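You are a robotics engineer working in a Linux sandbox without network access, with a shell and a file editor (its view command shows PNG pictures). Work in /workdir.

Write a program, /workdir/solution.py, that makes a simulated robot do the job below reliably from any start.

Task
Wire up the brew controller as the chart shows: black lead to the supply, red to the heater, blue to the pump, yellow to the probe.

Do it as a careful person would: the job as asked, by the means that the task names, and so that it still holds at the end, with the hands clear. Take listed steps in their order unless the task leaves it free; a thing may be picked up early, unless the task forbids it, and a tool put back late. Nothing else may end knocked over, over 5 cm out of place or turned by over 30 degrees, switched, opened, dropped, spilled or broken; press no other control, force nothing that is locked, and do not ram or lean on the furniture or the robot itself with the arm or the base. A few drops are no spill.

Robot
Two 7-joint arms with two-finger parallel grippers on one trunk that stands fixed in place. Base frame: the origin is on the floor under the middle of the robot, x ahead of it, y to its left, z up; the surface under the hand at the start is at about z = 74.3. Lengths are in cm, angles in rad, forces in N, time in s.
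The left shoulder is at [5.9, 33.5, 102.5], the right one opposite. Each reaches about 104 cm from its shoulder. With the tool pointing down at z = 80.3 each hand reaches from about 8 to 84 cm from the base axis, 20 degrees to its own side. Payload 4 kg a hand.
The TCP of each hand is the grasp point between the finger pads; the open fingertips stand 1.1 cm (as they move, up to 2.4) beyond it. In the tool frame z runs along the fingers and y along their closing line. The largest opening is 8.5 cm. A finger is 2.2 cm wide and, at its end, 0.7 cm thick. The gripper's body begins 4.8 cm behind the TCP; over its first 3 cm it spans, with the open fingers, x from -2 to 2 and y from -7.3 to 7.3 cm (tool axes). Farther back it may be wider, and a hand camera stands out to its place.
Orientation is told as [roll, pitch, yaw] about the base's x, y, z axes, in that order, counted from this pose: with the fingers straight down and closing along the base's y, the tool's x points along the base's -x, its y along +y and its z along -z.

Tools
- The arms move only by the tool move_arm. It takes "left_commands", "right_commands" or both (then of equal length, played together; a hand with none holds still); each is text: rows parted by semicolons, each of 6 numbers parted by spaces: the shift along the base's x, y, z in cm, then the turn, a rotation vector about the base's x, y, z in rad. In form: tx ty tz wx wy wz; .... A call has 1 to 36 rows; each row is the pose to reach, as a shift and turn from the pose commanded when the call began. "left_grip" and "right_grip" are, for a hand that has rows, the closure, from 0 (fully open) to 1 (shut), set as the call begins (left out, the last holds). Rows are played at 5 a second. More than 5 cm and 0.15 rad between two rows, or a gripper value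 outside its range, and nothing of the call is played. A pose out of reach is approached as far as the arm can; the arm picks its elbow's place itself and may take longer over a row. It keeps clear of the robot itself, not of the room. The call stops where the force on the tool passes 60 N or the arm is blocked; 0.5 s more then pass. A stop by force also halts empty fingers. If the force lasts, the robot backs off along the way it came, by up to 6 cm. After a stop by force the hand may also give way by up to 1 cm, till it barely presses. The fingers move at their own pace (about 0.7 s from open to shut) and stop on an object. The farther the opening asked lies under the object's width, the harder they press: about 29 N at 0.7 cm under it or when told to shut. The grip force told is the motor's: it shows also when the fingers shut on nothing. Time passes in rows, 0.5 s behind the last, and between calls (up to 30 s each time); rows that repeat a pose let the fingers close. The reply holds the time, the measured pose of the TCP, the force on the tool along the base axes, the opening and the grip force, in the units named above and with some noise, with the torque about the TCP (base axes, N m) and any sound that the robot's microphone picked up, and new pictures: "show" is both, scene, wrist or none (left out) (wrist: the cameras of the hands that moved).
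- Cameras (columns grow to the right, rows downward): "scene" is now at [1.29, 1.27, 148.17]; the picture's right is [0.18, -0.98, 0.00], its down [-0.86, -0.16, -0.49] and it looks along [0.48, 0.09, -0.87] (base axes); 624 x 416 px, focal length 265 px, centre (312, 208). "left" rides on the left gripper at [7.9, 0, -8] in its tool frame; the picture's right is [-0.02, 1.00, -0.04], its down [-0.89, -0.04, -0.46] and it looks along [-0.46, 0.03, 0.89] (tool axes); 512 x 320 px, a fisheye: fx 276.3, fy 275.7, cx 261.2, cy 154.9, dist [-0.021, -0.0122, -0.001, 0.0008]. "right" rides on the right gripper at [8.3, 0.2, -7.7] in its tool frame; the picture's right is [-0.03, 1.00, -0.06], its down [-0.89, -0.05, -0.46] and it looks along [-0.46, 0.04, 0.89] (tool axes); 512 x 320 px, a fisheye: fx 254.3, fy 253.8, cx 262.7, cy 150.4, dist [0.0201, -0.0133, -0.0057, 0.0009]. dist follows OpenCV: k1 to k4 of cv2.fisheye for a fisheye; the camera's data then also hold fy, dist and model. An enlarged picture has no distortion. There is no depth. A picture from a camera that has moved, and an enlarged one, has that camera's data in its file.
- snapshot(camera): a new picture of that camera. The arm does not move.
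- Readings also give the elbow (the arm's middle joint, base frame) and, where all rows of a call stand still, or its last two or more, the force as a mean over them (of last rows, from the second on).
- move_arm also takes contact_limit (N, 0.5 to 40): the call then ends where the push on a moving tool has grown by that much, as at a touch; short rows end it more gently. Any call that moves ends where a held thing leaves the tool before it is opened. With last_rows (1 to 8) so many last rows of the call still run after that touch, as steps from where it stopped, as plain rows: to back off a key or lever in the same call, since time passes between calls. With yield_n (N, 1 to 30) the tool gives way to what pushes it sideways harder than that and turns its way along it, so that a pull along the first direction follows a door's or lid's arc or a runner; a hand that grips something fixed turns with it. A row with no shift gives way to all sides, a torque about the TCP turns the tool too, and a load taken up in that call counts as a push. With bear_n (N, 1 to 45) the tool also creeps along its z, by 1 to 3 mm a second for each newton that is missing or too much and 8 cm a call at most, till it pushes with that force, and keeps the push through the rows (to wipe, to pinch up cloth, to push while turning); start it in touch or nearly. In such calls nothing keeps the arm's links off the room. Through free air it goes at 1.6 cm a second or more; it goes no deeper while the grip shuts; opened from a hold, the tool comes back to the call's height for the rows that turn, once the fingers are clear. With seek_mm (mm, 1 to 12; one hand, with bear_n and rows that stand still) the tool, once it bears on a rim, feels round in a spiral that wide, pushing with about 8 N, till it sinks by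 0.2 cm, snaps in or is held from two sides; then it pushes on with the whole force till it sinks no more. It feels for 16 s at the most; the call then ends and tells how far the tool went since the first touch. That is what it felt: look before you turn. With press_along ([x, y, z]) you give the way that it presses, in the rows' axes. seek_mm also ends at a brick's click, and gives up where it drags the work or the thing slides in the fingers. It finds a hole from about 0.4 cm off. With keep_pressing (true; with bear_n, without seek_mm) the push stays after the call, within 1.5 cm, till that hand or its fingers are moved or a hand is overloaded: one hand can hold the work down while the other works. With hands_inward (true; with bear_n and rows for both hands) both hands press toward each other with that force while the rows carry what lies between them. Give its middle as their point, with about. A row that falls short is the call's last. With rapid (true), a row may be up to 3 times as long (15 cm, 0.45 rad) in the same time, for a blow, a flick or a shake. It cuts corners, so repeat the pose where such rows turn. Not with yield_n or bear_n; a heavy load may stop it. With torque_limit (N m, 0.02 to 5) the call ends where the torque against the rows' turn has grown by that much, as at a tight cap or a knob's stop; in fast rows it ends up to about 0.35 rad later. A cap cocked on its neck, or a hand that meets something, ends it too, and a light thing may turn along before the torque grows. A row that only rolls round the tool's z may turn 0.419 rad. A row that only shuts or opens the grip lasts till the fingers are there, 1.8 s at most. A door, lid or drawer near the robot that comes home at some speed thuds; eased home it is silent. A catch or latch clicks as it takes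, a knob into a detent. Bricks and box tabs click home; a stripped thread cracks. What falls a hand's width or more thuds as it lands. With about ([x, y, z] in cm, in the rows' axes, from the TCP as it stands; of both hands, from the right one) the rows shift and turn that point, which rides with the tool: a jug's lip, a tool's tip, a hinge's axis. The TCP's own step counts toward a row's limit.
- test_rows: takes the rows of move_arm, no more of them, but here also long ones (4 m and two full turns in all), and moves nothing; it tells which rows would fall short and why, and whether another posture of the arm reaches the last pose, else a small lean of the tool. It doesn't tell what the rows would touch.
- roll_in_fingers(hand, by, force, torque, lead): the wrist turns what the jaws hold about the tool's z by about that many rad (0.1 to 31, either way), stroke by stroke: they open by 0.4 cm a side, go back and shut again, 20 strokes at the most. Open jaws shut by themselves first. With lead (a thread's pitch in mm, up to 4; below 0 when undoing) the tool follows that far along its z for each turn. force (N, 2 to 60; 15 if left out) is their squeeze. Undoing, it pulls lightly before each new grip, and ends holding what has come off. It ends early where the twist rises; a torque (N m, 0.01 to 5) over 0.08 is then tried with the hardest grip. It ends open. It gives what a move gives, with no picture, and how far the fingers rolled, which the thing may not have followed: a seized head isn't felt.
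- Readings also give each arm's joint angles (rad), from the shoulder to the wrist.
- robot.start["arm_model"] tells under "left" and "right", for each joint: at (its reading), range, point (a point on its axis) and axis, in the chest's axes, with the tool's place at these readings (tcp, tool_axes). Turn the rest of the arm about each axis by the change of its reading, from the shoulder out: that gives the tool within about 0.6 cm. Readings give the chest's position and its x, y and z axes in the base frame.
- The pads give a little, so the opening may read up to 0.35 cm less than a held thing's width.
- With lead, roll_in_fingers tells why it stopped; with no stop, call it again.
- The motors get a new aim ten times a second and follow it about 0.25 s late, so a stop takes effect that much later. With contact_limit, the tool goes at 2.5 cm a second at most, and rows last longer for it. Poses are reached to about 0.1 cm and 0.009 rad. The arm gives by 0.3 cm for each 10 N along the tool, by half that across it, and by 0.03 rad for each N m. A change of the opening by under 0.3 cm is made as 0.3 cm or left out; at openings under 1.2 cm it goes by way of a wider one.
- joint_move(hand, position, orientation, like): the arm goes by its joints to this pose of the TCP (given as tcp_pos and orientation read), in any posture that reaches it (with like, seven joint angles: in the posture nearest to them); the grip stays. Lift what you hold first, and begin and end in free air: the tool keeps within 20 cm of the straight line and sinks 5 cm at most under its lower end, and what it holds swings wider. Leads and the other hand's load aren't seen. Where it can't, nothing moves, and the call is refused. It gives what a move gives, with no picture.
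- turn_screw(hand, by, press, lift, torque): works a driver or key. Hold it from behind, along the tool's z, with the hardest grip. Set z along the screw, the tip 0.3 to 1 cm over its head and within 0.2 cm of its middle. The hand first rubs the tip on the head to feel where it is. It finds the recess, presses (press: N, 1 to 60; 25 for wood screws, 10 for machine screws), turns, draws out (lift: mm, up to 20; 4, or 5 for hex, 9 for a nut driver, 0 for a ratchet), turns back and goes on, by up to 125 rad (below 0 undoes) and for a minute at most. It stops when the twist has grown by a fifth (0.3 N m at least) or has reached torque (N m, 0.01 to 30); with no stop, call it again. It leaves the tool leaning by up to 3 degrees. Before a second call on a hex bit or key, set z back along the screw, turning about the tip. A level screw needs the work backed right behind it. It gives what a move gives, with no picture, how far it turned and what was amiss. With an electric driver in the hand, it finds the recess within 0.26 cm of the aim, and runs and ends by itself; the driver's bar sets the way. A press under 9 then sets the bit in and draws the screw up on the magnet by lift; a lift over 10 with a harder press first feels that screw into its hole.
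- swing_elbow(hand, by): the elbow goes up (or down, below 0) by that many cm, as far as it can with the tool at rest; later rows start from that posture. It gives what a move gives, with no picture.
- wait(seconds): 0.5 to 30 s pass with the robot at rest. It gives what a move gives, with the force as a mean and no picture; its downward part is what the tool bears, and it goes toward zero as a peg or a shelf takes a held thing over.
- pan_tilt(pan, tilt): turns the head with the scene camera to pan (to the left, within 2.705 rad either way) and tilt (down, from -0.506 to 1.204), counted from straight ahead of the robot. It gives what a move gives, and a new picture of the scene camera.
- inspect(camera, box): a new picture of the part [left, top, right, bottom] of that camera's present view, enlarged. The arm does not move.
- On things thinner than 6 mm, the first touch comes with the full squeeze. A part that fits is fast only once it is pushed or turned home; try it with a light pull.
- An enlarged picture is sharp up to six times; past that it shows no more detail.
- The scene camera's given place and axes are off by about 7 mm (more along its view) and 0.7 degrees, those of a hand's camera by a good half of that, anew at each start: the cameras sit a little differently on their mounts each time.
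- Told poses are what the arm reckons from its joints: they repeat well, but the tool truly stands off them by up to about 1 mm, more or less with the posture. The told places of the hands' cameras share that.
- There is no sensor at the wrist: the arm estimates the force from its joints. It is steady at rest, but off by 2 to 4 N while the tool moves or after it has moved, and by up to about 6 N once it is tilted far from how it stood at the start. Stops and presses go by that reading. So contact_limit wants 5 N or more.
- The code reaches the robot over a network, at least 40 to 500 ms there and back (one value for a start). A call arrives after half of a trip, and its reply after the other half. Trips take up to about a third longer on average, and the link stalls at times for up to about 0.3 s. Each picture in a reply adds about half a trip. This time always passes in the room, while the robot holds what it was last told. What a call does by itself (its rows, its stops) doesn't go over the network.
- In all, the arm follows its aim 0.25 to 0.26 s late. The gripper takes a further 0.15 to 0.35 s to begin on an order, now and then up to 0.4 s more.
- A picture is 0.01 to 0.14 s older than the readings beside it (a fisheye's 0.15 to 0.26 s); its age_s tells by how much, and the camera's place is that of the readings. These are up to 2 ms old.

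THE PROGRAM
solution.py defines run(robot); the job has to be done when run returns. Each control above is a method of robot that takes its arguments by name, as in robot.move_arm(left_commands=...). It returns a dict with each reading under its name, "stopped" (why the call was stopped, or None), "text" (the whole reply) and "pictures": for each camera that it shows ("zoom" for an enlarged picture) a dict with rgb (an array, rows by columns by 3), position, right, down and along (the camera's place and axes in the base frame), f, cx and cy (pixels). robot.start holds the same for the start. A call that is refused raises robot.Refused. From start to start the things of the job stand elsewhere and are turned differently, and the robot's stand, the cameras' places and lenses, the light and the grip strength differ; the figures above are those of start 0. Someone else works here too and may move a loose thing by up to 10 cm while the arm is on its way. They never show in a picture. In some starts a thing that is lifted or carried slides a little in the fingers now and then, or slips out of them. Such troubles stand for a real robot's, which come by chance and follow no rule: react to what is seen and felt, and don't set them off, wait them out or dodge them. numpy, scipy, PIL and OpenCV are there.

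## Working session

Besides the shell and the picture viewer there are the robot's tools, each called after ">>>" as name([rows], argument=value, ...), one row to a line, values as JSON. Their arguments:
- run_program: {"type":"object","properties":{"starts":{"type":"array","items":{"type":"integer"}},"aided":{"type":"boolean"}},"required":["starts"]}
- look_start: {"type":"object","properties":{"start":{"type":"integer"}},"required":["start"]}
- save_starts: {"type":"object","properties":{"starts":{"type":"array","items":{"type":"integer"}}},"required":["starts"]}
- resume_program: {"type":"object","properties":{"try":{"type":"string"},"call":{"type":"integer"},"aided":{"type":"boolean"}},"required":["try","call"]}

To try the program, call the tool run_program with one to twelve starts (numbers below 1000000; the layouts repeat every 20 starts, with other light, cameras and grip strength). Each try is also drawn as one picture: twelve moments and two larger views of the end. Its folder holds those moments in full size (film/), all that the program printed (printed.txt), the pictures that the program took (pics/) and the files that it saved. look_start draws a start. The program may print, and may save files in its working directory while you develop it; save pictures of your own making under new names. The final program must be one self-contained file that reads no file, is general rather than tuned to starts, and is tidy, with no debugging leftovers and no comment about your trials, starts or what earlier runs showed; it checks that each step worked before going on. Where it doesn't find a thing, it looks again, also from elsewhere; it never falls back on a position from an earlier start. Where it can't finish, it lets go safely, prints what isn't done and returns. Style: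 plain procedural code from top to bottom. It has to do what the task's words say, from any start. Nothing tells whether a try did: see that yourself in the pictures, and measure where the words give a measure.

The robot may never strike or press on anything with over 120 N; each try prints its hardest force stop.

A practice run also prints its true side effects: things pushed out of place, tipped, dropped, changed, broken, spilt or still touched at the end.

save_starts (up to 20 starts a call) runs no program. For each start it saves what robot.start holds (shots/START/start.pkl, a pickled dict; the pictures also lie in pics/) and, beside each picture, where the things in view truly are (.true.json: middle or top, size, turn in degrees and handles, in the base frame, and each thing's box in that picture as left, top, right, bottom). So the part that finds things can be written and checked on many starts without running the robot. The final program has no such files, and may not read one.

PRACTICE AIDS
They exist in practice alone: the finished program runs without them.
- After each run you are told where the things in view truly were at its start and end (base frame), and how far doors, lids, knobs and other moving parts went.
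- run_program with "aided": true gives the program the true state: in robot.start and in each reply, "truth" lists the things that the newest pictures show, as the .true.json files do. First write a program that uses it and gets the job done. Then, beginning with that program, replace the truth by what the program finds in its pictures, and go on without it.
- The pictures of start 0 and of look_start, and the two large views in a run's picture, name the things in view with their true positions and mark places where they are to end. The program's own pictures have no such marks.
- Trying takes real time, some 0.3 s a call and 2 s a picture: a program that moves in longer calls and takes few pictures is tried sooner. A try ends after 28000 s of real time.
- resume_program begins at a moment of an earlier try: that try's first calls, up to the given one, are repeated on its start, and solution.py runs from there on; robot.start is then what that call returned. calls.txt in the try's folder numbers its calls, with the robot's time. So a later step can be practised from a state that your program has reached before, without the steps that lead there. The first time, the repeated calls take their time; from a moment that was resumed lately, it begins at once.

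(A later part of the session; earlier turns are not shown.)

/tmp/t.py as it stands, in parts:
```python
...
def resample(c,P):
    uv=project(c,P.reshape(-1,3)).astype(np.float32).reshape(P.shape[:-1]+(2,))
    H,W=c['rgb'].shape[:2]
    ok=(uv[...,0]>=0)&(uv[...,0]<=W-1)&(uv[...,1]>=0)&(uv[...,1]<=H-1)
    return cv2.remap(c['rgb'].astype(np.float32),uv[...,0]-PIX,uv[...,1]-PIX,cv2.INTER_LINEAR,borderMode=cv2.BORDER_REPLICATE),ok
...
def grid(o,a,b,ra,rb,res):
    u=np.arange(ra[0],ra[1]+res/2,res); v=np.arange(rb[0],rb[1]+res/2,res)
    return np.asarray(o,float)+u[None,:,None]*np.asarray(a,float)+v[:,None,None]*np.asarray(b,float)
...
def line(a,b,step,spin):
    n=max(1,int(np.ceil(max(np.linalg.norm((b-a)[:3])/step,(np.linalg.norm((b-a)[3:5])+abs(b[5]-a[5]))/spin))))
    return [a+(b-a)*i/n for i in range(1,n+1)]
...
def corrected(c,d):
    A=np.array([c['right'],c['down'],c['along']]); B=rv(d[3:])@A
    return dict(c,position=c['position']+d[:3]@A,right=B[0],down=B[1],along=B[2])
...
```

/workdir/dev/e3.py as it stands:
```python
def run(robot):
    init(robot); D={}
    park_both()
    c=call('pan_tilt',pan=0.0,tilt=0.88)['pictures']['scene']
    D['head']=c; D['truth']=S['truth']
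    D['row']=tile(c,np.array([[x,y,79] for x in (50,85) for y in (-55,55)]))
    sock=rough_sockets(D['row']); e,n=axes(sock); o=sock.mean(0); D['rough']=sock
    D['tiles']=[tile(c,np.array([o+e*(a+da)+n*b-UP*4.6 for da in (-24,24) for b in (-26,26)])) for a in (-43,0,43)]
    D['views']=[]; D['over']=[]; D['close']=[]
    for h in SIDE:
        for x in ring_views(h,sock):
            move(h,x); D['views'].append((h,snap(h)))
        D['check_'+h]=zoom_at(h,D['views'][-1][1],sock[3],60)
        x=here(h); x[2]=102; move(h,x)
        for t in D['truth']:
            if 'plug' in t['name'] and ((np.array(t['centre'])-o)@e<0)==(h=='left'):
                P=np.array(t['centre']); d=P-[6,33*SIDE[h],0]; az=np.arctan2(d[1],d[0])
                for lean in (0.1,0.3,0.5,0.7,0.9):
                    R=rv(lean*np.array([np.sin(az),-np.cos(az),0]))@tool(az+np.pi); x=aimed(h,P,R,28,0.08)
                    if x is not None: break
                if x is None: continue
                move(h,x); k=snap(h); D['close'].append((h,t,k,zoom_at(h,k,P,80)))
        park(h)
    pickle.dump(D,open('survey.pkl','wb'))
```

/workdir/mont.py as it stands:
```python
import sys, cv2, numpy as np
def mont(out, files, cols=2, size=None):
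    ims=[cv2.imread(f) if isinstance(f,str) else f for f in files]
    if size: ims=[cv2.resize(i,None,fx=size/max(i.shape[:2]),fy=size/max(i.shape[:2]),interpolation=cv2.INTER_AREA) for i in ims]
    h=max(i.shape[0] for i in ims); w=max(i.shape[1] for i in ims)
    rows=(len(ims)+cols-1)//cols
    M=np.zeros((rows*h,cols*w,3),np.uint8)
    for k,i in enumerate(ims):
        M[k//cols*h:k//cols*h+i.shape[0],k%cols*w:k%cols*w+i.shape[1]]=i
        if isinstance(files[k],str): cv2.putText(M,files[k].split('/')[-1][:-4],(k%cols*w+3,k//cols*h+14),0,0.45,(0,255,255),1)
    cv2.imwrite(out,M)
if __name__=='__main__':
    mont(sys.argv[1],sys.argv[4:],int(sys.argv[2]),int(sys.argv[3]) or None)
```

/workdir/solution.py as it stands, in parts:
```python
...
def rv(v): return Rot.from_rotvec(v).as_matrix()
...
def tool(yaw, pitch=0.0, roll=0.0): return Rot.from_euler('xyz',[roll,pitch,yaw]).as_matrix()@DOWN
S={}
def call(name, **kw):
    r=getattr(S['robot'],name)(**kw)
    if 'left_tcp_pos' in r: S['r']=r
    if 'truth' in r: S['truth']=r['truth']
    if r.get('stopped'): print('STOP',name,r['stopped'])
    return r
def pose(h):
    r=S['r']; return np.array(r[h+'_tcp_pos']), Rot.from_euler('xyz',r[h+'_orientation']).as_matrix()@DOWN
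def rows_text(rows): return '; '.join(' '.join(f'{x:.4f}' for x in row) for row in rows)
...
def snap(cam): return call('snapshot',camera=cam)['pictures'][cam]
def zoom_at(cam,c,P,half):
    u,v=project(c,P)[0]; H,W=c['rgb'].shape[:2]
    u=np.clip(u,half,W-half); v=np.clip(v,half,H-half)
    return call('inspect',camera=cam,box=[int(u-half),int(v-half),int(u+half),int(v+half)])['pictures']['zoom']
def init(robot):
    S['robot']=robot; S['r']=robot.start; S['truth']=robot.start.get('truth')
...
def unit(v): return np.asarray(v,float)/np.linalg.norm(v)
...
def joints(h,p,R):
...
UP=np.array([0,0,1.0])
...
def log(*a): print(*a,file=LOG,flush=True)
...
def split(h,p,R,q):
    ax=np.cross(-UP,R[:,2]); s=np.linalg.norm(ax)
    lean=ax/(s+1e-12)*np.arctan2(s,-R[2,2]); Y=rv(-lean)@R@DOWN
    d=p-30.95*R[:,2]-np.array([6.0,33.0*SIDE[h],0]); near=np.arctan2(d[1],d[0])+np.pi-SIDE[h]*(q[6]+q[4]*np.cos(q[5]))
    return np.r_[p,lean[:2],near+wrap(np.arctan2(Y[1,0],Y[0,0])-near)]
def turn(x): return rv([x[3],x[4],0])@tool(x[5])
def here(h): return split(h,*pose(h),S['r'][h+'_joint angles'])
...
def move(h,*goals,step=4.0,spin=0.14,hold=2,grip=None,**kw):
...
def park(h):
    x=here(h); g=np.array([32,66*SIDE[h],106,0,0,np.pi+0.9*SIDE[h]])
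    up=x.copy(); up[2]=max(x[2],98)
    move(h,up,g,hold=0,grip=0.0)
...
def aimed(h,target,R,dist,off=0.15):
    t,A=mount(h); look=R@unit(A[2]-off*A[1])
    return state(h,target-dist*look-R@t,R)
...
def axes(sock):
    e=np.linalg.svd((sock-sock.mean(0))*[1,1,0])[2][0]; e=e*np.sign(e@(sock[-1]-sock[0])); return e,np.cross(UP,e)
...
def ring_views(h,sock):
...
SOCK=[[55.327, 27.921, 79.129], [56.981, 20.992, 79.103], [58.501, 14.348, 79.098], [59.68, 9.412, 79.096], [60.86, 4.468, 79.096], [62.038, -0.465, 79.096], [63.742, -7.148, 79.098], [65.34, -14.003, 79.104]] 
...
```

```bash
cd /workdir; grep -v -E "^(left_|chest|head|right_elbow|right_orien)" runs/008_start0/log.txt | cut -c1-330; python3 mont.py view/m.png 4 380 $(ls runs/008_start0/pics/*zoom.png) $(ls runs/008_start0/pics/*scene.png | tail -1)
```

```text
left [-0.9   0.27  0.    1.5   0.    1.37  0.  ] [-0.925, 0.269, -0.028, 1.497, 0.012, 1.375, 0.0] [32.01, 66.0, 105.98] 15.7
right [-0.9   0.27  0.    1.5  -0.    1.37  0.  ] [-0.899, 0.272, 0.01, 1.494, -0.002, 1.379, 0.007] [32.03, -66.0, 105.95] 26.1
[ 60.92060601 -20.62338527  77.06177166  -0.09317567   0.24273091   0.36651914]
right move [ 60.92 -20.62  85.06  -0.09   0.24   0.37] err [-0.061 -0.017  0.008 -0.004  0.004  0.002] F [0.2, -0.4, 0.6] [0.2, 0.06, 0.13] open 3.0 0.0 q [0.483, 1.025, 0.63, 0.974, -0.443, 1.531, -2.742] 32.2 None
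right move [ 60.92 -20.62  78.56  -0.09   0.24   0.37] err [ 0.009  0.013  0.038  0.005 -0.     0.003] F [1.9, 1.1, 0.5] [-0.05, 0.23, 0.15] open 3.0 0.0 q [0.482, 1.1, 0.606, 1.031, -0.476, 1.401, -2.724] 33.5 None
right move [ 60.92 -20.62  77.06  -0.09   0.24   0.37] err [ 0.029  0.133  0.288 -0.005 -0.002 -0.008] F [-0.8, 2.0, 7.4] [-0.07, -0.07, 0.24] open 2.96 0.0 q [0.489, 1.119, 0.607, 1.035, -0.48, 1.381, -2.738] 35.4 None
time_s: 36.6
right_tcp_pos: [60.98, -20.57, 77.14]
right_wrist_force: [1.8, 2.3, 4.6]
right_mean force: [0.51, 1.89, 5.66]
right_torque: [-0.05, 0.15, 0.27]
right_opening: 1.56
right_finger_force: 28.6
right_joint angles: [0.487, 1.121, 0.606, 1.037, -0.482, 1.377, -2.735]
right joints allow a turn about the tool's z of: [0.524, -6.283]
right move [ 60.92 -20.62  89.06  -0.09   0.24   0.37] err [-0.081 -0.097 -0.062  0.001  0.002  0.001] F [0.8, 0.9, 0.3] [-0.1, 0.07, 0.02] open 1.56 28.7 q [0.475, 0.981, 0.634, 0.927, -0.428, 1.609, -2.752] 39.1 None
[49.64140726  7.01039039 81.05777166  0.06049469 -0.25286438  3.37641671]
right move [49.64  7.01 89.06  0.06 -0.25  3.38] err [ 0.019  0.06  -0.058 -0.001 -0.002  0.004] F [0.7, 0.4, 0.4] [0.03, -0.17, 0.11] open 1.56 28.9 q [0.81, 0.661, -0.009, 1.471, 0.208, 0.799, -0.707] 46.4 None
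right move [55.87  8.5  81.06  0.06 -0.25  3.38] err [-0.036  0.001  0.002 -0.004 -0.001 -0.005] F [0.5, 0.4, 0.9] [-0.25, 0.06, -0.01] open 1.56 28.6 q [0.752, 0.88, -0.005, 1.316, 0.204, 0.731, -0.661] 49.0 None
obs [47.93142361 21.14731684 97.26273132 -0.67287295 -0.43271467  7.18318531]
left move [47.93 21.15 97.26 -0.67 -0.43  7.18] err [-0.031  0.053  0.047  0.003  0.005  0.004] F [1.0, 0.1, 0.9] [0.05, 0.21, -0.05] open 8.5 0.1 q [0.777, 0.606, 1.452, 2.222, -1.401, 1.496, -2.698] 61.0 None
time_s: 78.9
right_tcp_pos: [56.97, 8.71, 81.29]
right_wrist_force: [-8.6, -5.0, 1.5]
right_mean force: [-7.95, -1.12, 1.76]
right_torque: [-0.13, 0.22, -0.01]
right_opening: 1.56
right_finger_force: 29.0
right_joint angles: [0.682, 0.92, -0.063, 1.203, 0.15, 0.841, -0.576]
right joints allow a turn about the tool's z of: [3.142, -4.189]
the right tool went since the first touch: [0.45, 0.02, 0.16]
rel [ 1.10423886  0.21050964  0.23222834  0.01399932  0.07306997 -0.00514967] 1.1229130194485066
time_s: 81.1
right_tcp_pos: [57.57, 8.87, 81.3]
right_wrist_force: [-27.9, -10.4, 8.0]
right_mean force: [-22.94, -10.4, 6.33]
right_torque: [-0.36, 0.26, -0.06]
right_opening: 1.56
right_finger_force: 28.7
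right_joint angles: [0.67, 0.96, -0.073, 1.103, 0.14, 0.944, -0.548]
right joints allow a turn about the tool's z of: [2.967, -4.014]
heard: snap
rel [ 1.70423886  0.37050964  0.24222834 -0.00820036  0.11113622  0.00012118] 1.7436736953601368
time_s: 82.5
right_tcp_pos: [58.07, 9.67, 81.29]
right_wrist_force: [-23.9, -6.2, 4.6]
right_mean force: [-25.22, -8.39, 5.84]
right_torque: [0.04, 0.33, -0.06]
right_opening: 3.08
right_finger_force: 0.4
right_joint angles: [0.675, 0.967, -0.072, 1.096, 0.138, 0.922, -0.552]
right joints allow a turn about the tool's z of: [2.967, -4.014]
right move [55.15  8.97 95.29  0.07 -0.16  3.37] err [ 1.688 -0.122  0.37   0.01  -0.038 -0.005] F [1.2, 0.3, 0.2] [-0.06, 0.12, 0.03] open 3.04 0.2 q [0.686, 0.764, -0.072, 1.03, 0.131, 1.152, -0.546] 85.3 None
left move [ 32.    66.   106.     0.     0.     4.04] err [ 0.     0.06   0.01  -0.002 -0.003  0.001] F [0.2, -0.2, -0.7] [0.0, 0.13, 0.06] open 8.5 0.1 q [-0.197, 0.37, 1.03, 1.52, -0.321, 1.433, 0.34] 92.7 None
right move [ 32.   -66.   106.     0.     0.     2.24] err [-0.05  -0.15  -0.02   0.002 -0.005  0.002] F [2.0, 1.4, 0.8] [-0.27, 0.29, -0.09] open 8.5 0.0 q [-0.513, 0.284, 0.543, 1.511, -0.154, 1.388, 0.169] 97.7 None
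[{'name': 'black plug', 'centre': [58.1, 9.0, 79.2], 'size': [1.6, 1.6, 5.0], 'yaw': 103.0, 'tilt': 90, 'foot_top_z': [78.4, 80.0]}, {'name': 'black plug', 'centre': [76.2, -17.3, 75.9], 'size': [1.6, 1.6, 5.0], 'yaw': -136.0, 'tilt': 57, 'foot_top_z': [73.7, 78.0]}]
```

View /workdir/view/m.png

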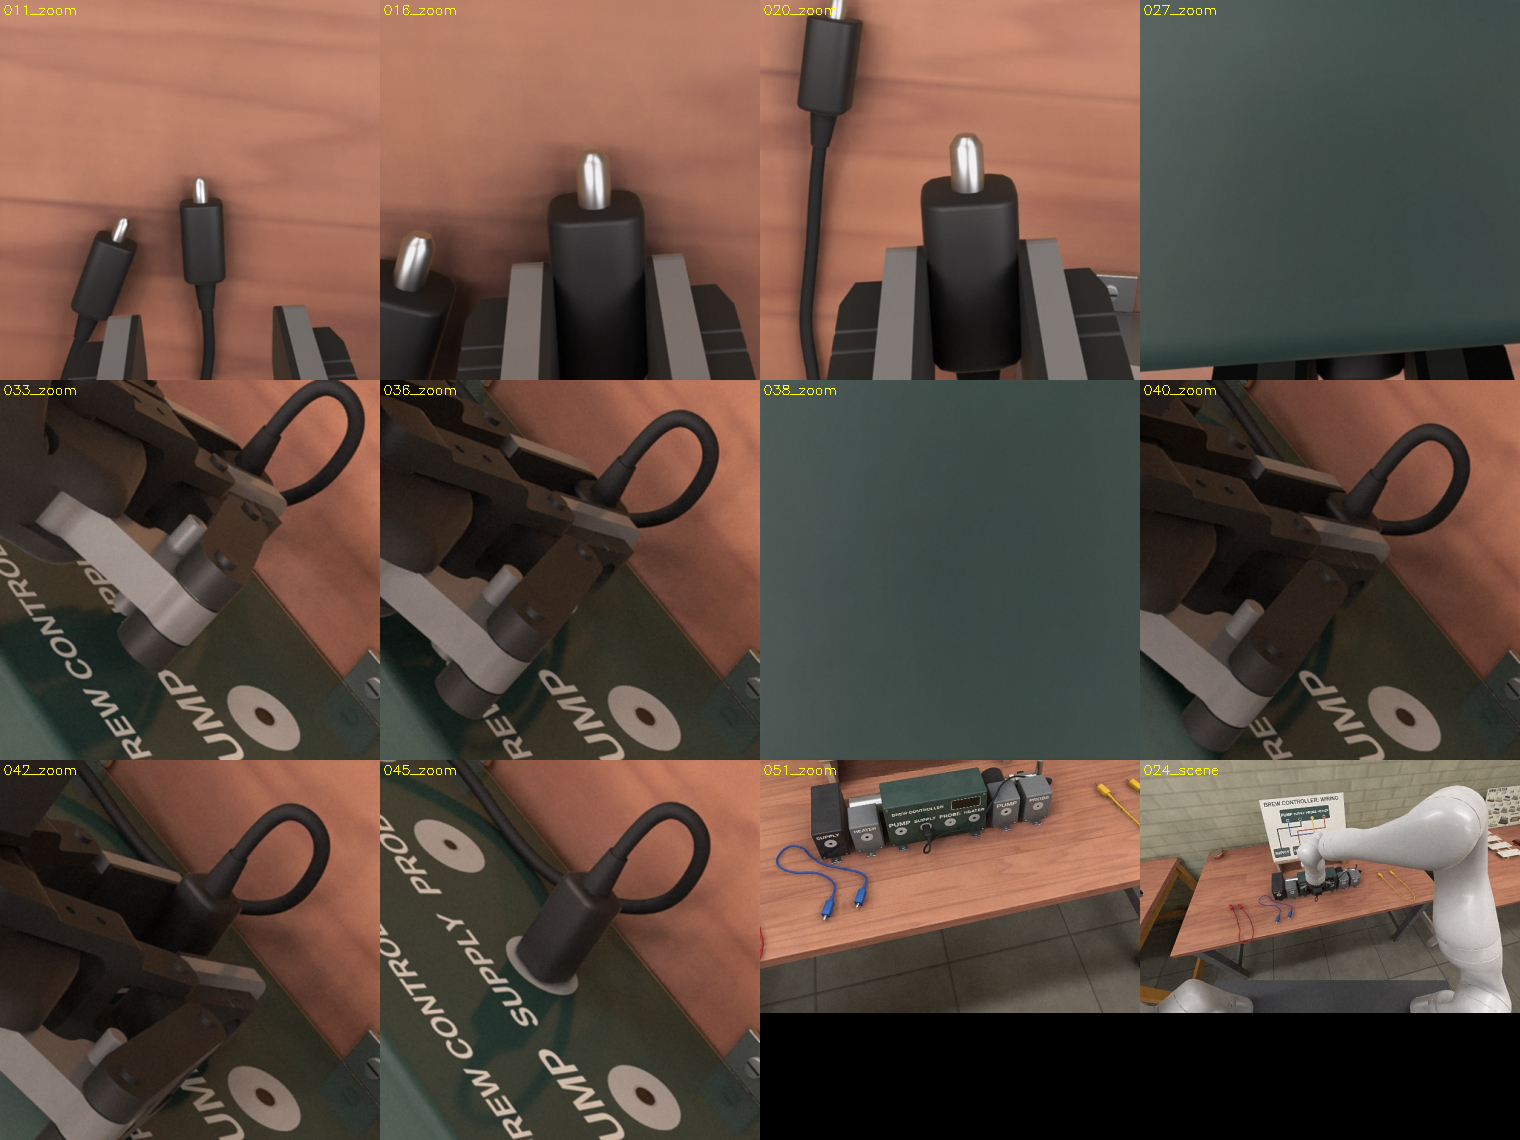

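```bash
cd /workdir; sed -n 14,22p runs/008_start0/calls.txt | tr '\n' ';'
cat > dev/e5.py <<'EOF'
np.set_printoptions(suppress=True,linewidth=250)
TILT=0.26
def held(h,front,u,tilt=TILT,back=1.8,deep=2.03):
    R=rv(tilt*np.cross(u,UP))@tool(np.arctan2(u[1],u[0])-np.pi); p=front-back*u-deep*R[:,2]
    q=joints(h,p,R); return split(h,p,R,q)
def run(robot):
    init(robot); h='right'
    sock=np.array(SOCK); e,n=axes(sock)
    def front():
        p,R=pose(h); R0=turn(held(h,sock[3],n)); f=p+2.03*R[:,2]+1.8*R@R0.T@n
        return np.round([(f-sock[3])@e,(f-sock[3])@n,(f-sock[3])[2]],2)
    for off in ([0,0.45],[0.4,0],[0,-0.4],[0.25,0.0],[0,0.0]):
        x=held(h,sock[3]-1.3*n+off[0]*e+off[1]*UP,n); move(h,x,step=0.5); move(h,x,step=0.5); log('OFFSET',off); tot=0
        for i in range(16):
            r=call('move_arm',right_commands=rows_text([np.r_[0.15*n,0,0,0]]*3)); tot+=0.15
            F=np.array(r['right_mean force']); log('  ',round(tot,2),front(),np.round([F@e,F@n,F[2]],1),r.get('heard'),r['stopped'])
            if F@n<(-14 if any(off) else -35): break
        if not any(off):
            for i in range(8):
                r=call('move_arm',right_commands=rows_text([np.r_[-0.15*n,0,0,0]]*3)); tot-=0.15
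                F=np.array(r['right_mean force']); log('  ',round(tot,2),front(),np.round([F@e,F@n,F[2]],1),r.get('heard'),r['stopped'])
        call('move_arm',right_commands=rows_text([np.r_[-tot*n*i/6,0,0,0] for i in range(1,7)]))
    log(list(r.keys()))
EOF
(cat $(cat dev/LIB); echo "SOCK=$(cut -d'{' -f1 /tmp/cal0)"; cat dev/e5.py) > solution.py
```

```text
14 39.3 s snapshot;15 39.5 s inspect;16 45.1 s move_arm;17 46.4 s move_arm;18 46.5 s snapshot;19 49.0 s move_arm;20 49.1 s snapshot;21 49.2 s inspect;22 55.1 s move_arm;
```

>>> resume_program(try="runs/008_start0", call=19)

```text
start 0: the program ran to its end; ended at 139 s after 71 calls; force stops 0; side effects: wl black a is still touched; picture: runs/009_start0/film.png
truly, at the start (base frame, cm): black lead middle [74.0, -19.9, 74.6]; black plug middle [60.2, -20.9, 75.1], turned -69.0 degrees; black plug middle [62.5, -24.0, 75.1], turned -93.0 degrees; red lead middle [39.8, 42.9, 74.6]; red plug middle [49.9, 52.9, 75.1], turned -49.0 degrees; red plug middle [50.4, 48.3, 75.1], turned -43.0 degrees; blue lead middle [52.6, 31.1, 74.6]; blue plug middle [43.3, 26.8, 75.1], turned -96.0 degrees; blue plug middle [45.8, 21.2, 75.1], turned -99.0 degrees; yellow lead middle [63.3, -40.9, 74.6]; yellow plug middle [73.9, -30.5, 75.1], turned -58.0 degrees; yellow plug middle [75.6, -38.3, 75.1], turned -54.0 degrees
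truly, at the end (base frame, cm): black lead middle [63.6, -1.8, 79.5]; black plug middle [56.6, 8.6, 79.2], turned 104.0 degrees; black plug middle [76.2, -17.3, 75.9], turned -135.0 degrees; red lead middle [39.8, 42.9, 74.6]; red plug middle [49.9, 52.9, 75.1], turned -49.0 degrees; red plug middle [50.4, 48.3, 75.1], turned -43.0 degrees; blue lead middle [52.6, 31.1, 74.6]; blue plug middle [43.3, 26.8, 75.1], turned -96.0 degrees; blue plug middle [45.8, 21.2, 75.1], turned -99.0 degrees; yellow lead middle [63.3, -40.9, 74.6]; yellow plug middle [73.9, -30.5, 75.1], turned -58.0 degrees; yellow plug middle [75.6, -38.3, 75.1], turned -54.0 degrees; wiring chart middle [88.2, 13.6, 99.7], turned -77.0 degrees
```

```bash
cd /workdir; grep -v "right move" runs/009_start0/log.txt | sed 's/ None None//; s/  */ /g' | tr '\n' '|' | sed 's/OFFSET/\nOFFSET/g'
```

```text
OFFSET [0, 0.45]| 0.15 [-0.03 -1.17 0.37] [0.3 0.3 0.8]| 0.3 [-0.05 -1.06 0.43] [ 0.7 -0.9 0.1]| 0.45 [-0.03 -0.98 0.38] [ 0.7 -2.1 0.2]| 0.6 [-0.03 -0.95 0.39] [ 2.1 -4.5 0. ]| 0.75 [-0.04 -0.88 0.39] [ 2.5 -6.3 0.4]| 0.9 [-0.04 -0.84 0.39] [ 2.9 -8.3 1.6]| 1.05 [-0.02 -0.76 0.39] [ 2.9 -10.1 2.4]| 1.2 [-0.02 -0.75 0.38] [ 3. -11.5 3.1]| 1.35 [-0.03 -0.68 0.37] [ 4. -13.6 3.9]| 1.5 [-0.03 -0.63 0.37] [ 4. -16.3 4.9]|
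OFFSET [0.4, 0]| 0.15 [ 0.46 -1.17 -0.03] [ 0. -0.2 1.1]| 0.3 [ 0.43 -1.1 -0.01] [ 0. -2.4 1.7]| 0.45 [ 0.41 -1.1 -0.03] [ 0.9 -5. 2.3]| 0.6 [ 0.41 -1.1 -0.04] [ 1.6 -8.7 3.8]| 0.75 [ 0.41 -1.1 -0.05] [ 1.9 -10.4 4.3]| 0.9 [ 0.4 -1.1 -0.05] [ 2.2 -13.4 5.2]| 1.05 [ 0.4 -1.1 -0.05] [ 2.2 -14.9 5.7]|
OFFSET [0, -0.4]| 0.15 [-0.02 -1.15 -0.41] [-0.1 0.3 0.4]| 0.3 [-0.02 -1.1 -0.38] [-0. -2.2 0.9]| 0.45 [-0.03 -1.09 -0.4 ] [ 0.2 -4.6 2. ]| 0.6 [-0.07 -1.1 -0.5 ] [ 0.1 -7.2 2.6]| 0.75 [-0.07 -1.1 -0.49] [-0.4 -7.9 2.5]| 0.9 [-0.08 -1.1 -0.5 ] [ 1.2 -12. 4. ]| 1.05 [-0.08 -1.1 -0.51] [ 1.6 -13.9 4.6]| 1.2 [-0.09 -1.1 -0.51] [ 2. -17.2 5.6]|
OFFSET [0.25, 0.0]| 0.15 [ 0.28 -1.14 0.02] [-0.2 -0.6 -0.2]| 0.3 [ 0.2 -1.11 0.02] [ 0.4 -4.2 0.8]| 0.45 [ 0.2 -1.11 0.02] [ 0.4 -5.9 1.4]| 0.6 [ 0.17 -1.11 -0.02] [ 1.4 -7.9 1.8]| 0.75 [ 0.17 -1.11 -0.02] [ 2.1 -11.3 2.4]| 0.9 [ 0.15 -1.1 -0.06] [ 2.4 -13.5 4. ]| 1.05 [ 0.15 -1.1 -0.06] [ 2.7 -16. 4.1]|
OFFSET [0, 0.0]| 0.15 [ 0.04 -1.16 0.09] [0.1 0. 0.1]| 0.3 [-0.02 -1.07 0.11] [ 0.6 -2.8 2.4]| 0.45 [-0.02 -1.08 0.11] [ 0.8 -4.6 3.1]| 0.6 [-0.02 -1.07 0.12] [ 1.7 -7.8 4.5]| 0.75 [-0.02 -1.08 0.12] [ 1.9 -9.5 5. ]| 0.9 [-0.01 -1.07 0.12] [ 2.4 -12.7 6. ]| 1.05 [-0.01 -1.07 0.12] [ 2.6 -14.5 6.6]| 1.2 [-0.02 -1.07 0.12] [ 4. -19.2 8.2]| 1.35 [-0.01 -1.08 0.12] [ 4.3 -20.7 8.7]| 1.5 [-0.01 -1.07 0.13] [ 4.4 -23.4 9.7]| 1.65 [-0.02 -1.08 0.13] [ 4.4 -24.9 10.3]| 1.8 [-0.02 -1.06 0.07] [ 5.5 -26.7 10.7]| 1.95 [-0.02 -0.96 -0.14] [ 5.7 -28.7 9.7]| 2.1 [-0.04 -0.91 -0.23] [ 5.4 -29.6 9.1]| 2.25 [-0.03 -0.75 -0.5 ] [ 4.7 -28.5 6.3]| 2.4 [-0.02 -0.64 -0.62] [ 4.3 -28.2 4.5]| 2.25 [-0.03 -0.61 -0.65] [ 4. -25.5 3.1]| 2.1 [-0.02 -0.28 -0.41] [ 2.5 -20.2 2. ]| 1.95 [-0.02 -0.27 -0.42] [ 2.6 -15.6 1.7]| 1.8 [-0.01 -0.28 -0.42] [ 1.2 -11.6 0.4]| 1.65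 [-0.01 -0.27 -0.41] [ 1.1 -10. -0.1]| 1.5 [-0.02 -0.28 -0.41] [ 0.8 -6.7 -1. ]| 1.35 [-0.02 -0.27 -0.41] [-0.6 -4.1 -2. ]| 1.2 [-0.02 -0.27 -0.42] [-1.6 -2.5 -5.6]|['stopped', 'text', 'time_s', 'left_tcp_pos', 'left_orientation', 'left_wrist_force', 'left_mean force', 'left_torque', 'left_opening', 'left_finger_force', 'left_joint angles', 'left_elbow', 'right_tcp_pos', 'right_orientation', 'right_wrist_force', 'right_mean force', 'right_torque', 'right_opening', 'right_finger_force', 'right_joint angles', 'right_elbow', "right joints allow a turn about the tool's z of", 'chest position', 'chest axes', 'head pan, tilt', 'pictures']|
```

```bash
cd /workdir; cat > dev/e5.py <<'EOF'
np.set_printoptions(suppress=True,linewidth=250)
def run(robot):
    init(robot); h='right'; D=[]
    sock=np.array(SOCK); e,n=axes(sock)
    def rep():
        k=snap(h); p,R=pose(h); t=min([t for t in S['truth'] if t['name']=='black plug'],key=lambda t:np.linalg.norm(t['centre']-p))
        log(t,np.round((t['centre']-p)@R,2),here(h)); return k
    x=here(h); x[:3]+=-9*n+2*UP; move(h,x); k=rep(); p,R=pose(h)
    zoom_at(h,k,p+2*R[:,2]+1.2*R[:,0],42)
    for lean in (1.5,1.4,1.3,1.2,1.1,1.0):
      for yaw in (2.2,1.8,1.2):
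        Q=rv(lean*np.cross(unit(e),UP))@tool(yaw+np.pi); o=aimed('left',p,Q,28)
        if o is not None: break
      if o is not None: break
    log('obs',o); move('left',o+[0,10,10,0,0,0],o)
    k=snap('left'); zoom_at('left',k,p+R[:,2],50); rep()
EOF
(cat $(cat dev/LIB); echo "SOCK=$(cut -d'{' -f1 /tmp/cal0)"; cat dev/e5.py) > solution.py
```

```text
(no output)
```

>>> resume_program(try="runs/008_start0", call=19, aided=true)

```text
start 0: the program crashed; ended at 51 s after 3 calls; force stops 0; side effects: wl black a is still touched; picture: runs/010_start0/film.png
truly, at the start (base frame, cm): black lead middle [74.0, -19.9, 74.6]; black plug middle [60.2, -20.9, 75.1], turned -69.0 degrees; black plug middle [62.5, -24.0, 75.1], turned -93.0 degrees; red lead middle [39.8, 42.9, 74.6]; red plug middle [49.9, 52.9, 75.1], turned -49.0 degrees; red plug middle [50.4, 48.3, 75.1], turned -43.0 degrees; blue lead middle [52.6, 31.1, 74.6]; blue plug middle [43.3, 26.8, 75.1], turned -96.0 degrees; blue plug middle [45.8, 21.2, 75.1], turned -99.0 degrees; yellow lead middle [63.3, -40.9, 74.6]; yellow plug middle [73.9, -30.5, 75.1], turned -58.0 degrees; yellow plug middle [75.6, -38.3, 75.1], turned -54.0 degrees
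truly, at the end (base frame, cm): black lead middle [59.1, -1.3, 80.7]; black plug middle [48.0, 6.6, 81.1], turned 103.0 degrees; red lead middle [39.8, 42.9, 74.6]; red plug middle [49.9, 52.9, 75.1], turned -49.0 degrees; red plug middle [50.4, 48.3, 75.1], turned -43.0 degrees; blue lead middle [52.6, 31.1, 74.6]; blue plug middle [43.3, 26.8, 75.1], turned -96.0 degrees; blue plug middle [45.8, 21.2, 75.1], turned -99.0 degrees; yellow lead middle [63.3, -40.9, 74.6]; yellow plug middle [75.6, -38.3, 75.1], turned -54.0 degrees; wiring chart middle [88.2, 13.6, 99.7], turned -77.0 degrees
Traceback (most recent call last):
  File "solution.py", line 225, in run
    Q=rv(lean*np.cross(unit(e),UP))@tool(yaw+np.pi); o=aimed('left',p,Q,28)
                                                       ~~~~~^^^^^^^^^^^^^^^
  File "solution.py", line 175, in aimed
    t,A=mount(h); look=R@unit(A[2]-off*A[1])
        ~~~~~^^^
  File "solution.py", line 171, in mount
    c=S['robot'].start['pictures'][h]; r=S['robot'].start
      ~~~~~~~~~~~~~~~~~~~~~~~~~~~~^^^
KeyError: 'left'
```

```bash
cd /workdir; cat runs/010_start0/log.txt | cut -c1-400; cat > dev/t5.py <<'EOF'
import json,glob
from mont import mont
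def load(f):
    c=json.load(open(f+'.json')); c={k:(np.array(v) if isinstance(v,list) else v) for k,v in c.items()}; c['rgb']=cv2.imread(f+'.png')[:,:,::-1].copy(); return c
D=pickle.load(open('data/0.pkl','rb'))
z=corrected(load(sorted(glob.glob('runs/010_start0/pics/*zoom.png'))[-1][:-4]),D['cal']['right'])
e,n=axes(D['sock']); out=[]
for zz in (81.1,80.7):
    c=np.array([48.0,6.6,zz]); u=n
    P=grid(c,u,np.cross(u,UP),(-3,3.5),(-2,2),0.012)
    im=(255*(resample(z,P)[0]/255)**0.7).astype(np.uint8)[:,:,::-1].copy()
    for x in (-1.3,1.55,2.5): cv2.line(im,(int((x+3)/0.012),0),(int((x+3)/0.012),400),(0,255,0),1)
    for y in (-0.78,0,0.78): cv2.line(im,(0,int((y+2)/0.012)),(600,int((y+2)/0.012)),(0,255,0),1)
    out.append(im)
mont('view/m.png',out,2)
EOF
./rt dev/t5.py
```

```text
right move [47.1   6.4  83.04  0.06 -0.25  3.37] err [ 0.003 -0.016  0.04   0.005  0.006  0.002] F [1.0, -0.2, 2.1] [0.04, 0.13, 0.09] open 1.56 29.2 q [0.855, 0.707, 0.026, 1.614, 0.216, 0.621, -0.77] 50.6 None
{'name': 'black plug', 'centre': [48.0, 6.5, 81.0], 'size': [1.6, 1.6, 5.0], 'yaw': 103.0, 'tilt': 90, 'foot_top_z': [80.2, 81.8]} [0.35 0.09 2.24] [47.1         6.38       83.08        0.06024965 -0.247788    3.3724417 ]
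```

View /workdir/view/m.png

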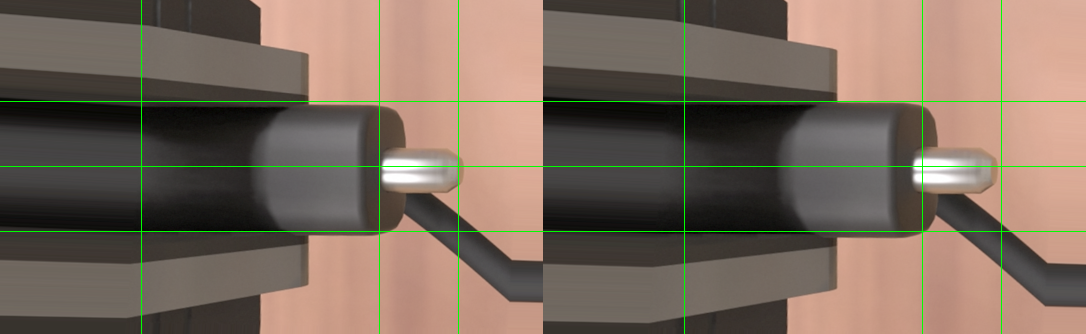

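```bash
cd /workdir; cat > dev/e5.py <<'EOF'
np.set_printoptions(suppress=True,linewidth=250)
TILT=0.26
def held(h,front,u,tilt=TILT,back=1.8,deep=2.03):
    R=rv(tilt*np.cross(u,UP))@tool(np.arctan2(u[1],u[0])-np.pi); p=front-back*u-deep*R[:,2]
    q=joints(h,p,R); return split(h,p,R,q)
def run(robot):
    init(robot); h='right'
    sock=np.array(SOCK); e,n=axes(sock)
    def front():
        p,R=pose(h); R0=turn(held(h,sock[3],n)); f=p+2.03*R[:,2]+1.8*R@R0.T@n
        return np.round([(f-sock[3])@e,(f-sock[3])@n,(f-sock[3])[2]],2)
    def tr():
        snap(h); p,R=pose(h); t=min([t for t in S['truth'] if t['name']=='black plug'],key=lambda t:np.linalg.norm(t['centre']-p)); return t['centre'],t['tilt'],np.round((t['centre']-p)@R,2)
    def push(d):
        r=call('move_arm',right_commands=rows_text([np.r_[d*n*min(i,2)/2,0,0,0] for i in range(1,5)])); F=np.array(r['right_mean force'])
        return front(),np.round([F@e,F@n,F[2]],1),r.get('heard'),r['stopped']
    for off in [[0,z] for z in (0.2,0.1,0.0,-0.1,0.3,0.4,0.5)]+[[y,0.2] for y in (-0.3,-0.15,0.15,0.3)]:
        x=held(h,sock[3]-1.3*n+off[0]*e+off[1]*UP,n); move(h,x,step=0.5)
        log('OFFSET',off,*push(0.6)); push(-0.6)
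    log('OFFSET',tr())
    x=held(h,sock[3]-1.3*n+0.2*UP,n); move(h,x,step=0.5); log('OFFSET')
    for i in range(24):
        a=push(0.15); log(*a)
        if a[1][1]<-30: break
    log('OFFSET',tr())
    for i in range(30):
        a=push(-0.2); log(*a)
        if a[0][1]<-1.2: break
    log('OFFSET',tr())
EOF
(cat $(cat dev/LIB); echo "SOCK=$(cut -d'{' -f1 /tmp/cal0)"; cat dev/e5.py) > solution.py
```

```text
(no output)
```

>>> resume_program(try="runs/008_start0", call=19, aided=true)

```text
start 0: the program ran to its end; ended at 149 s after 75 calls; force stops 0; side effects: wl black a is still touched; picture: runs/011_start0/film.png
truly, at the start (base frame, cm): black lead middle [74.0, -19.9, 74.6]; black plug middle [60.2, -20.9, 75.1], turned -69.0 degrees; black plug middle [62.5, -24.0, 75.1], turned -93.0 degrees; red lead middle [39.8, 42.9, 74.6]; red plug middle [49.9, 52.9, 75.1], turned -49.0 degrees; red plug middle [50.4, 48.3, 75.1], turned -43.0 degrees; blue lead middle [52.6, 31.1, 74.6]; blue plug middle [43.3, 26.8, 75.1], turned -96.0 degrees; blue plug middle [45.8, 21.2, 75.1], turned -99.0 degrees; yellow lead middle [63.3, -40.9, 74.6]; yellow plug middle [73.9, -30.5, 75.1], turned -58.0 degrees; yellow plug middle [75.6, -38.3, 75.1], turned -54.0 degrees
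truly, at the end (base frame, cm): black lead middle [63.5, -1.9, 79.6]; black plug middle [56.8, 8.5, 79.2], turned 104.0 degrees; red lead middle [39.8, 42.9, 74.6]; red plug middle [49.9, 52.9, 75.1], turned -49.0 degrees; red plug middle [50.4, 48.3, 75.1], turned -43.0 degrees; blue lead middle [52.6, 31.1, 74.6]; blue plug middle [43.3, 26.8, 75.1], turned -96.0 degrees; blue plug middle [45.8, 21.2, 75.1], turned -99.0 degrees; yellow lead middle [63.3, -40.9, 74.6]; yellow plug middle [73.9, -30.5, 75.1], turned -58.0 degrees; yellow plug middle [75.6, -38.3, 75.1], turned -54.0 degrees; wiring chart middle [88.2, 13.6, 99.7], turned -77.0 degrees
```

```bash
cd /workdir; grep -v "right move" runs/011_start0/log.txt | sed 's/ None None//; s/  */ /g' | tr '\n' '|' | sed 's/OFFSET/\nOFFSET/g'
```

```text
OFFSET [0, 0.2] [-0.03 -0.97 0.27] [ 1.2 -4.7 2.6]|
OFFSET [0, 0.1] [-0.01 -0.97 0.16] [ 2.3 -4.6 2.6]|
OFFSET [0, 0.0] [-0.02 -0.96 0.13] [ 0.8 -3.7 2.7]|
OFFSET [0, -0.1] [-0.02 -0.91 0.02] [ 1.2 -4.6 2.6]|
OFFSET [0, 0.3] [-0.04 -0.9 0.17] [ 0.6 -3.2 -0.7]|
OFFSET [0, 0.4] [-0.03 -0.96 0.3 ] [ 0.5 -3. 1.7]|
OFFSET [0, 0.5] [-0.02 -0.94 0.42] [-0. -2.4 1.6]|
OFFSET [-0.3, 0.2] [-0.35 -1.06 0.11] [ 0.9 -6.2 1.5]|
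OFFSET [-0.15, 0.2] [-0.05 -0.88 0.35] [ 1.8 -5. 2.1]|
OFFSET [0.15, 0.2] [-0.01 -0.9 0.34] [-1.4 -3.1 3.1]|
OFFSET [0.3, 0.2] [ 0.01 -0.91 0.29] [-1.7 -2.5 1.6]|
OFFSET ([57.0, 8.4, 79.2], 88, array([0.23, 0.07, 2.18]))|
OFFSET|[ 0. -1.16 0.21] [0.3 0.2 0.6]|[-0.02 -1.02 0.29] [-0.9 -0.4 1.4]|[-0.02 -0.94 0.28] [-0.9 -2.6 2.8]|[-0.03 -0.93 0.28] [-0.9 -3.6 3.2]|[-0.02 -0.87 0.3 ] [-0.9 -5. 3.5]|[-0.02 -0.81 0.3 ] [-0.1 -7.2 4.5]|[-0.01 -0.71 0.29] [ 0.2 -9.9 5.2]|[-0.01 -0.7 0.29] [ 0.5 -11.1 5.6]|[-0.01 -0.66 0.3 ] [ 0.8 -13.2 6.1]|[-0.03 -0.62 0.29] [ 1.4 -16.1 7. ]|[-0.03 -0.58 0.29] [ 1.6 -17.6 7.6]|[-0.01 -0.53 0.27] [ 2.4 -19.6 8.5]|[-0.04 -0.14 0.29] [ 1.4 -15.5 7. ] snap None|[-0.03 -0.15 0.29] [ 1.4 -17.7 7.9]|[-0.03 -0.14 0.27] [ 2.7 -20. 8.6]|[-0.04 -0.13 0.24] [ 3.1 -23. 9.4]|[-0.03 -0.11 0.21] [ 3. -23.9 8.6]|[ 0. -0.1 0.16] [ 3.2 -25.2 9.5]|[-0. -0.09 0.15] [ 4.2 -27.6 10.4]|[ 0. -0.09 0.14] [ 4. -29.8 11. ]|[ 0.01 -0.07 0.12] [ 3.3 -30.2 11.2]|
OFFSET ([58.1, 9.0, 79.2], 90, array([0.21, 0.02, 2.16]))|[ 0. -0.08 0.12] [ 4.1 -28.8 10.9]|[ 0. -0.08 0.12] [ 3.1 -26.7 10.1]|[ 0.01 -0.08 0.13] [ 2.8 -23.2 9. ]|[-0. -0.08 0.12] [ 1.5 -19.4 8. ]|[ 0. -0.08 0.12] [ 1.2 -16.1 7. ]|[-0.02 -0.07 0.12] [ -0.2 -12.2 5.5]|[-0.02 -0.07 0.11] [-0.8 -8.5 3.3]|[-0.02 -0.07 0.12] [-2.2 -4.5 2.1]|[-0.02 -0.07 0.12] [-2.7 -2.4 1.5]|[-0.01 -0.08 0.12] [-3.1 0.7 0.1]|[-0.02 -0.07 0.12] [-4.3 4.3 -1.5]|[-0.02 -0.08 0.12] [-4.6 7.6 -2.7]|[-0.02 -0.1 0.13] [-6.3 12.2 -4.3]|[-0.02 -0.11 0.12] [-6.5 15.3 -5.4]|[-0.01 -0.22 0.09] [-7. 15.6 -5.6]|[ 0.01 -0.41 0.11] [-7.3 16.5 -5.5]|[ 0.24 -1.41 0.19] [-1. 0.2 0.1] pop None|
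OFFSET ([56.8, 8.5, 79.2], 91, array([ 0.17, -0.02, 2.16]))|
```

```bash
cd /workdir; python3 - <<'EOF'
s=open('dev/e3.py').read()
s=s.replace("for x in ring_views(h,sock):","V=ring_views(h,sock); V=[V[i] for i in sorted(set(np.round(np.linspace(0,len(V)-1,4)).astype(int)))]\n        for x in V:")
s=s.replace("        D['check_'+h]=zoom_at(h,D['views'][-1][1],sock[3],60)\n","        last=None\n")
s=s.replace("                for lean in","                if last is not None and np.linalg.norm(P-last)<5.5: continue\n                last=P\n                for lean in")
s=s.replace("aimed(h,P,R,28,0.08)","aimed(h,P,R,26,0.08)").replace("        park(h)\n","        if h=='left': park(h)\n")
open('dev/e3.py','w').write(s)
EOF
cat $(cat dev/LIB) dev/e3.py > solution.py
```

```text
(no output)
```

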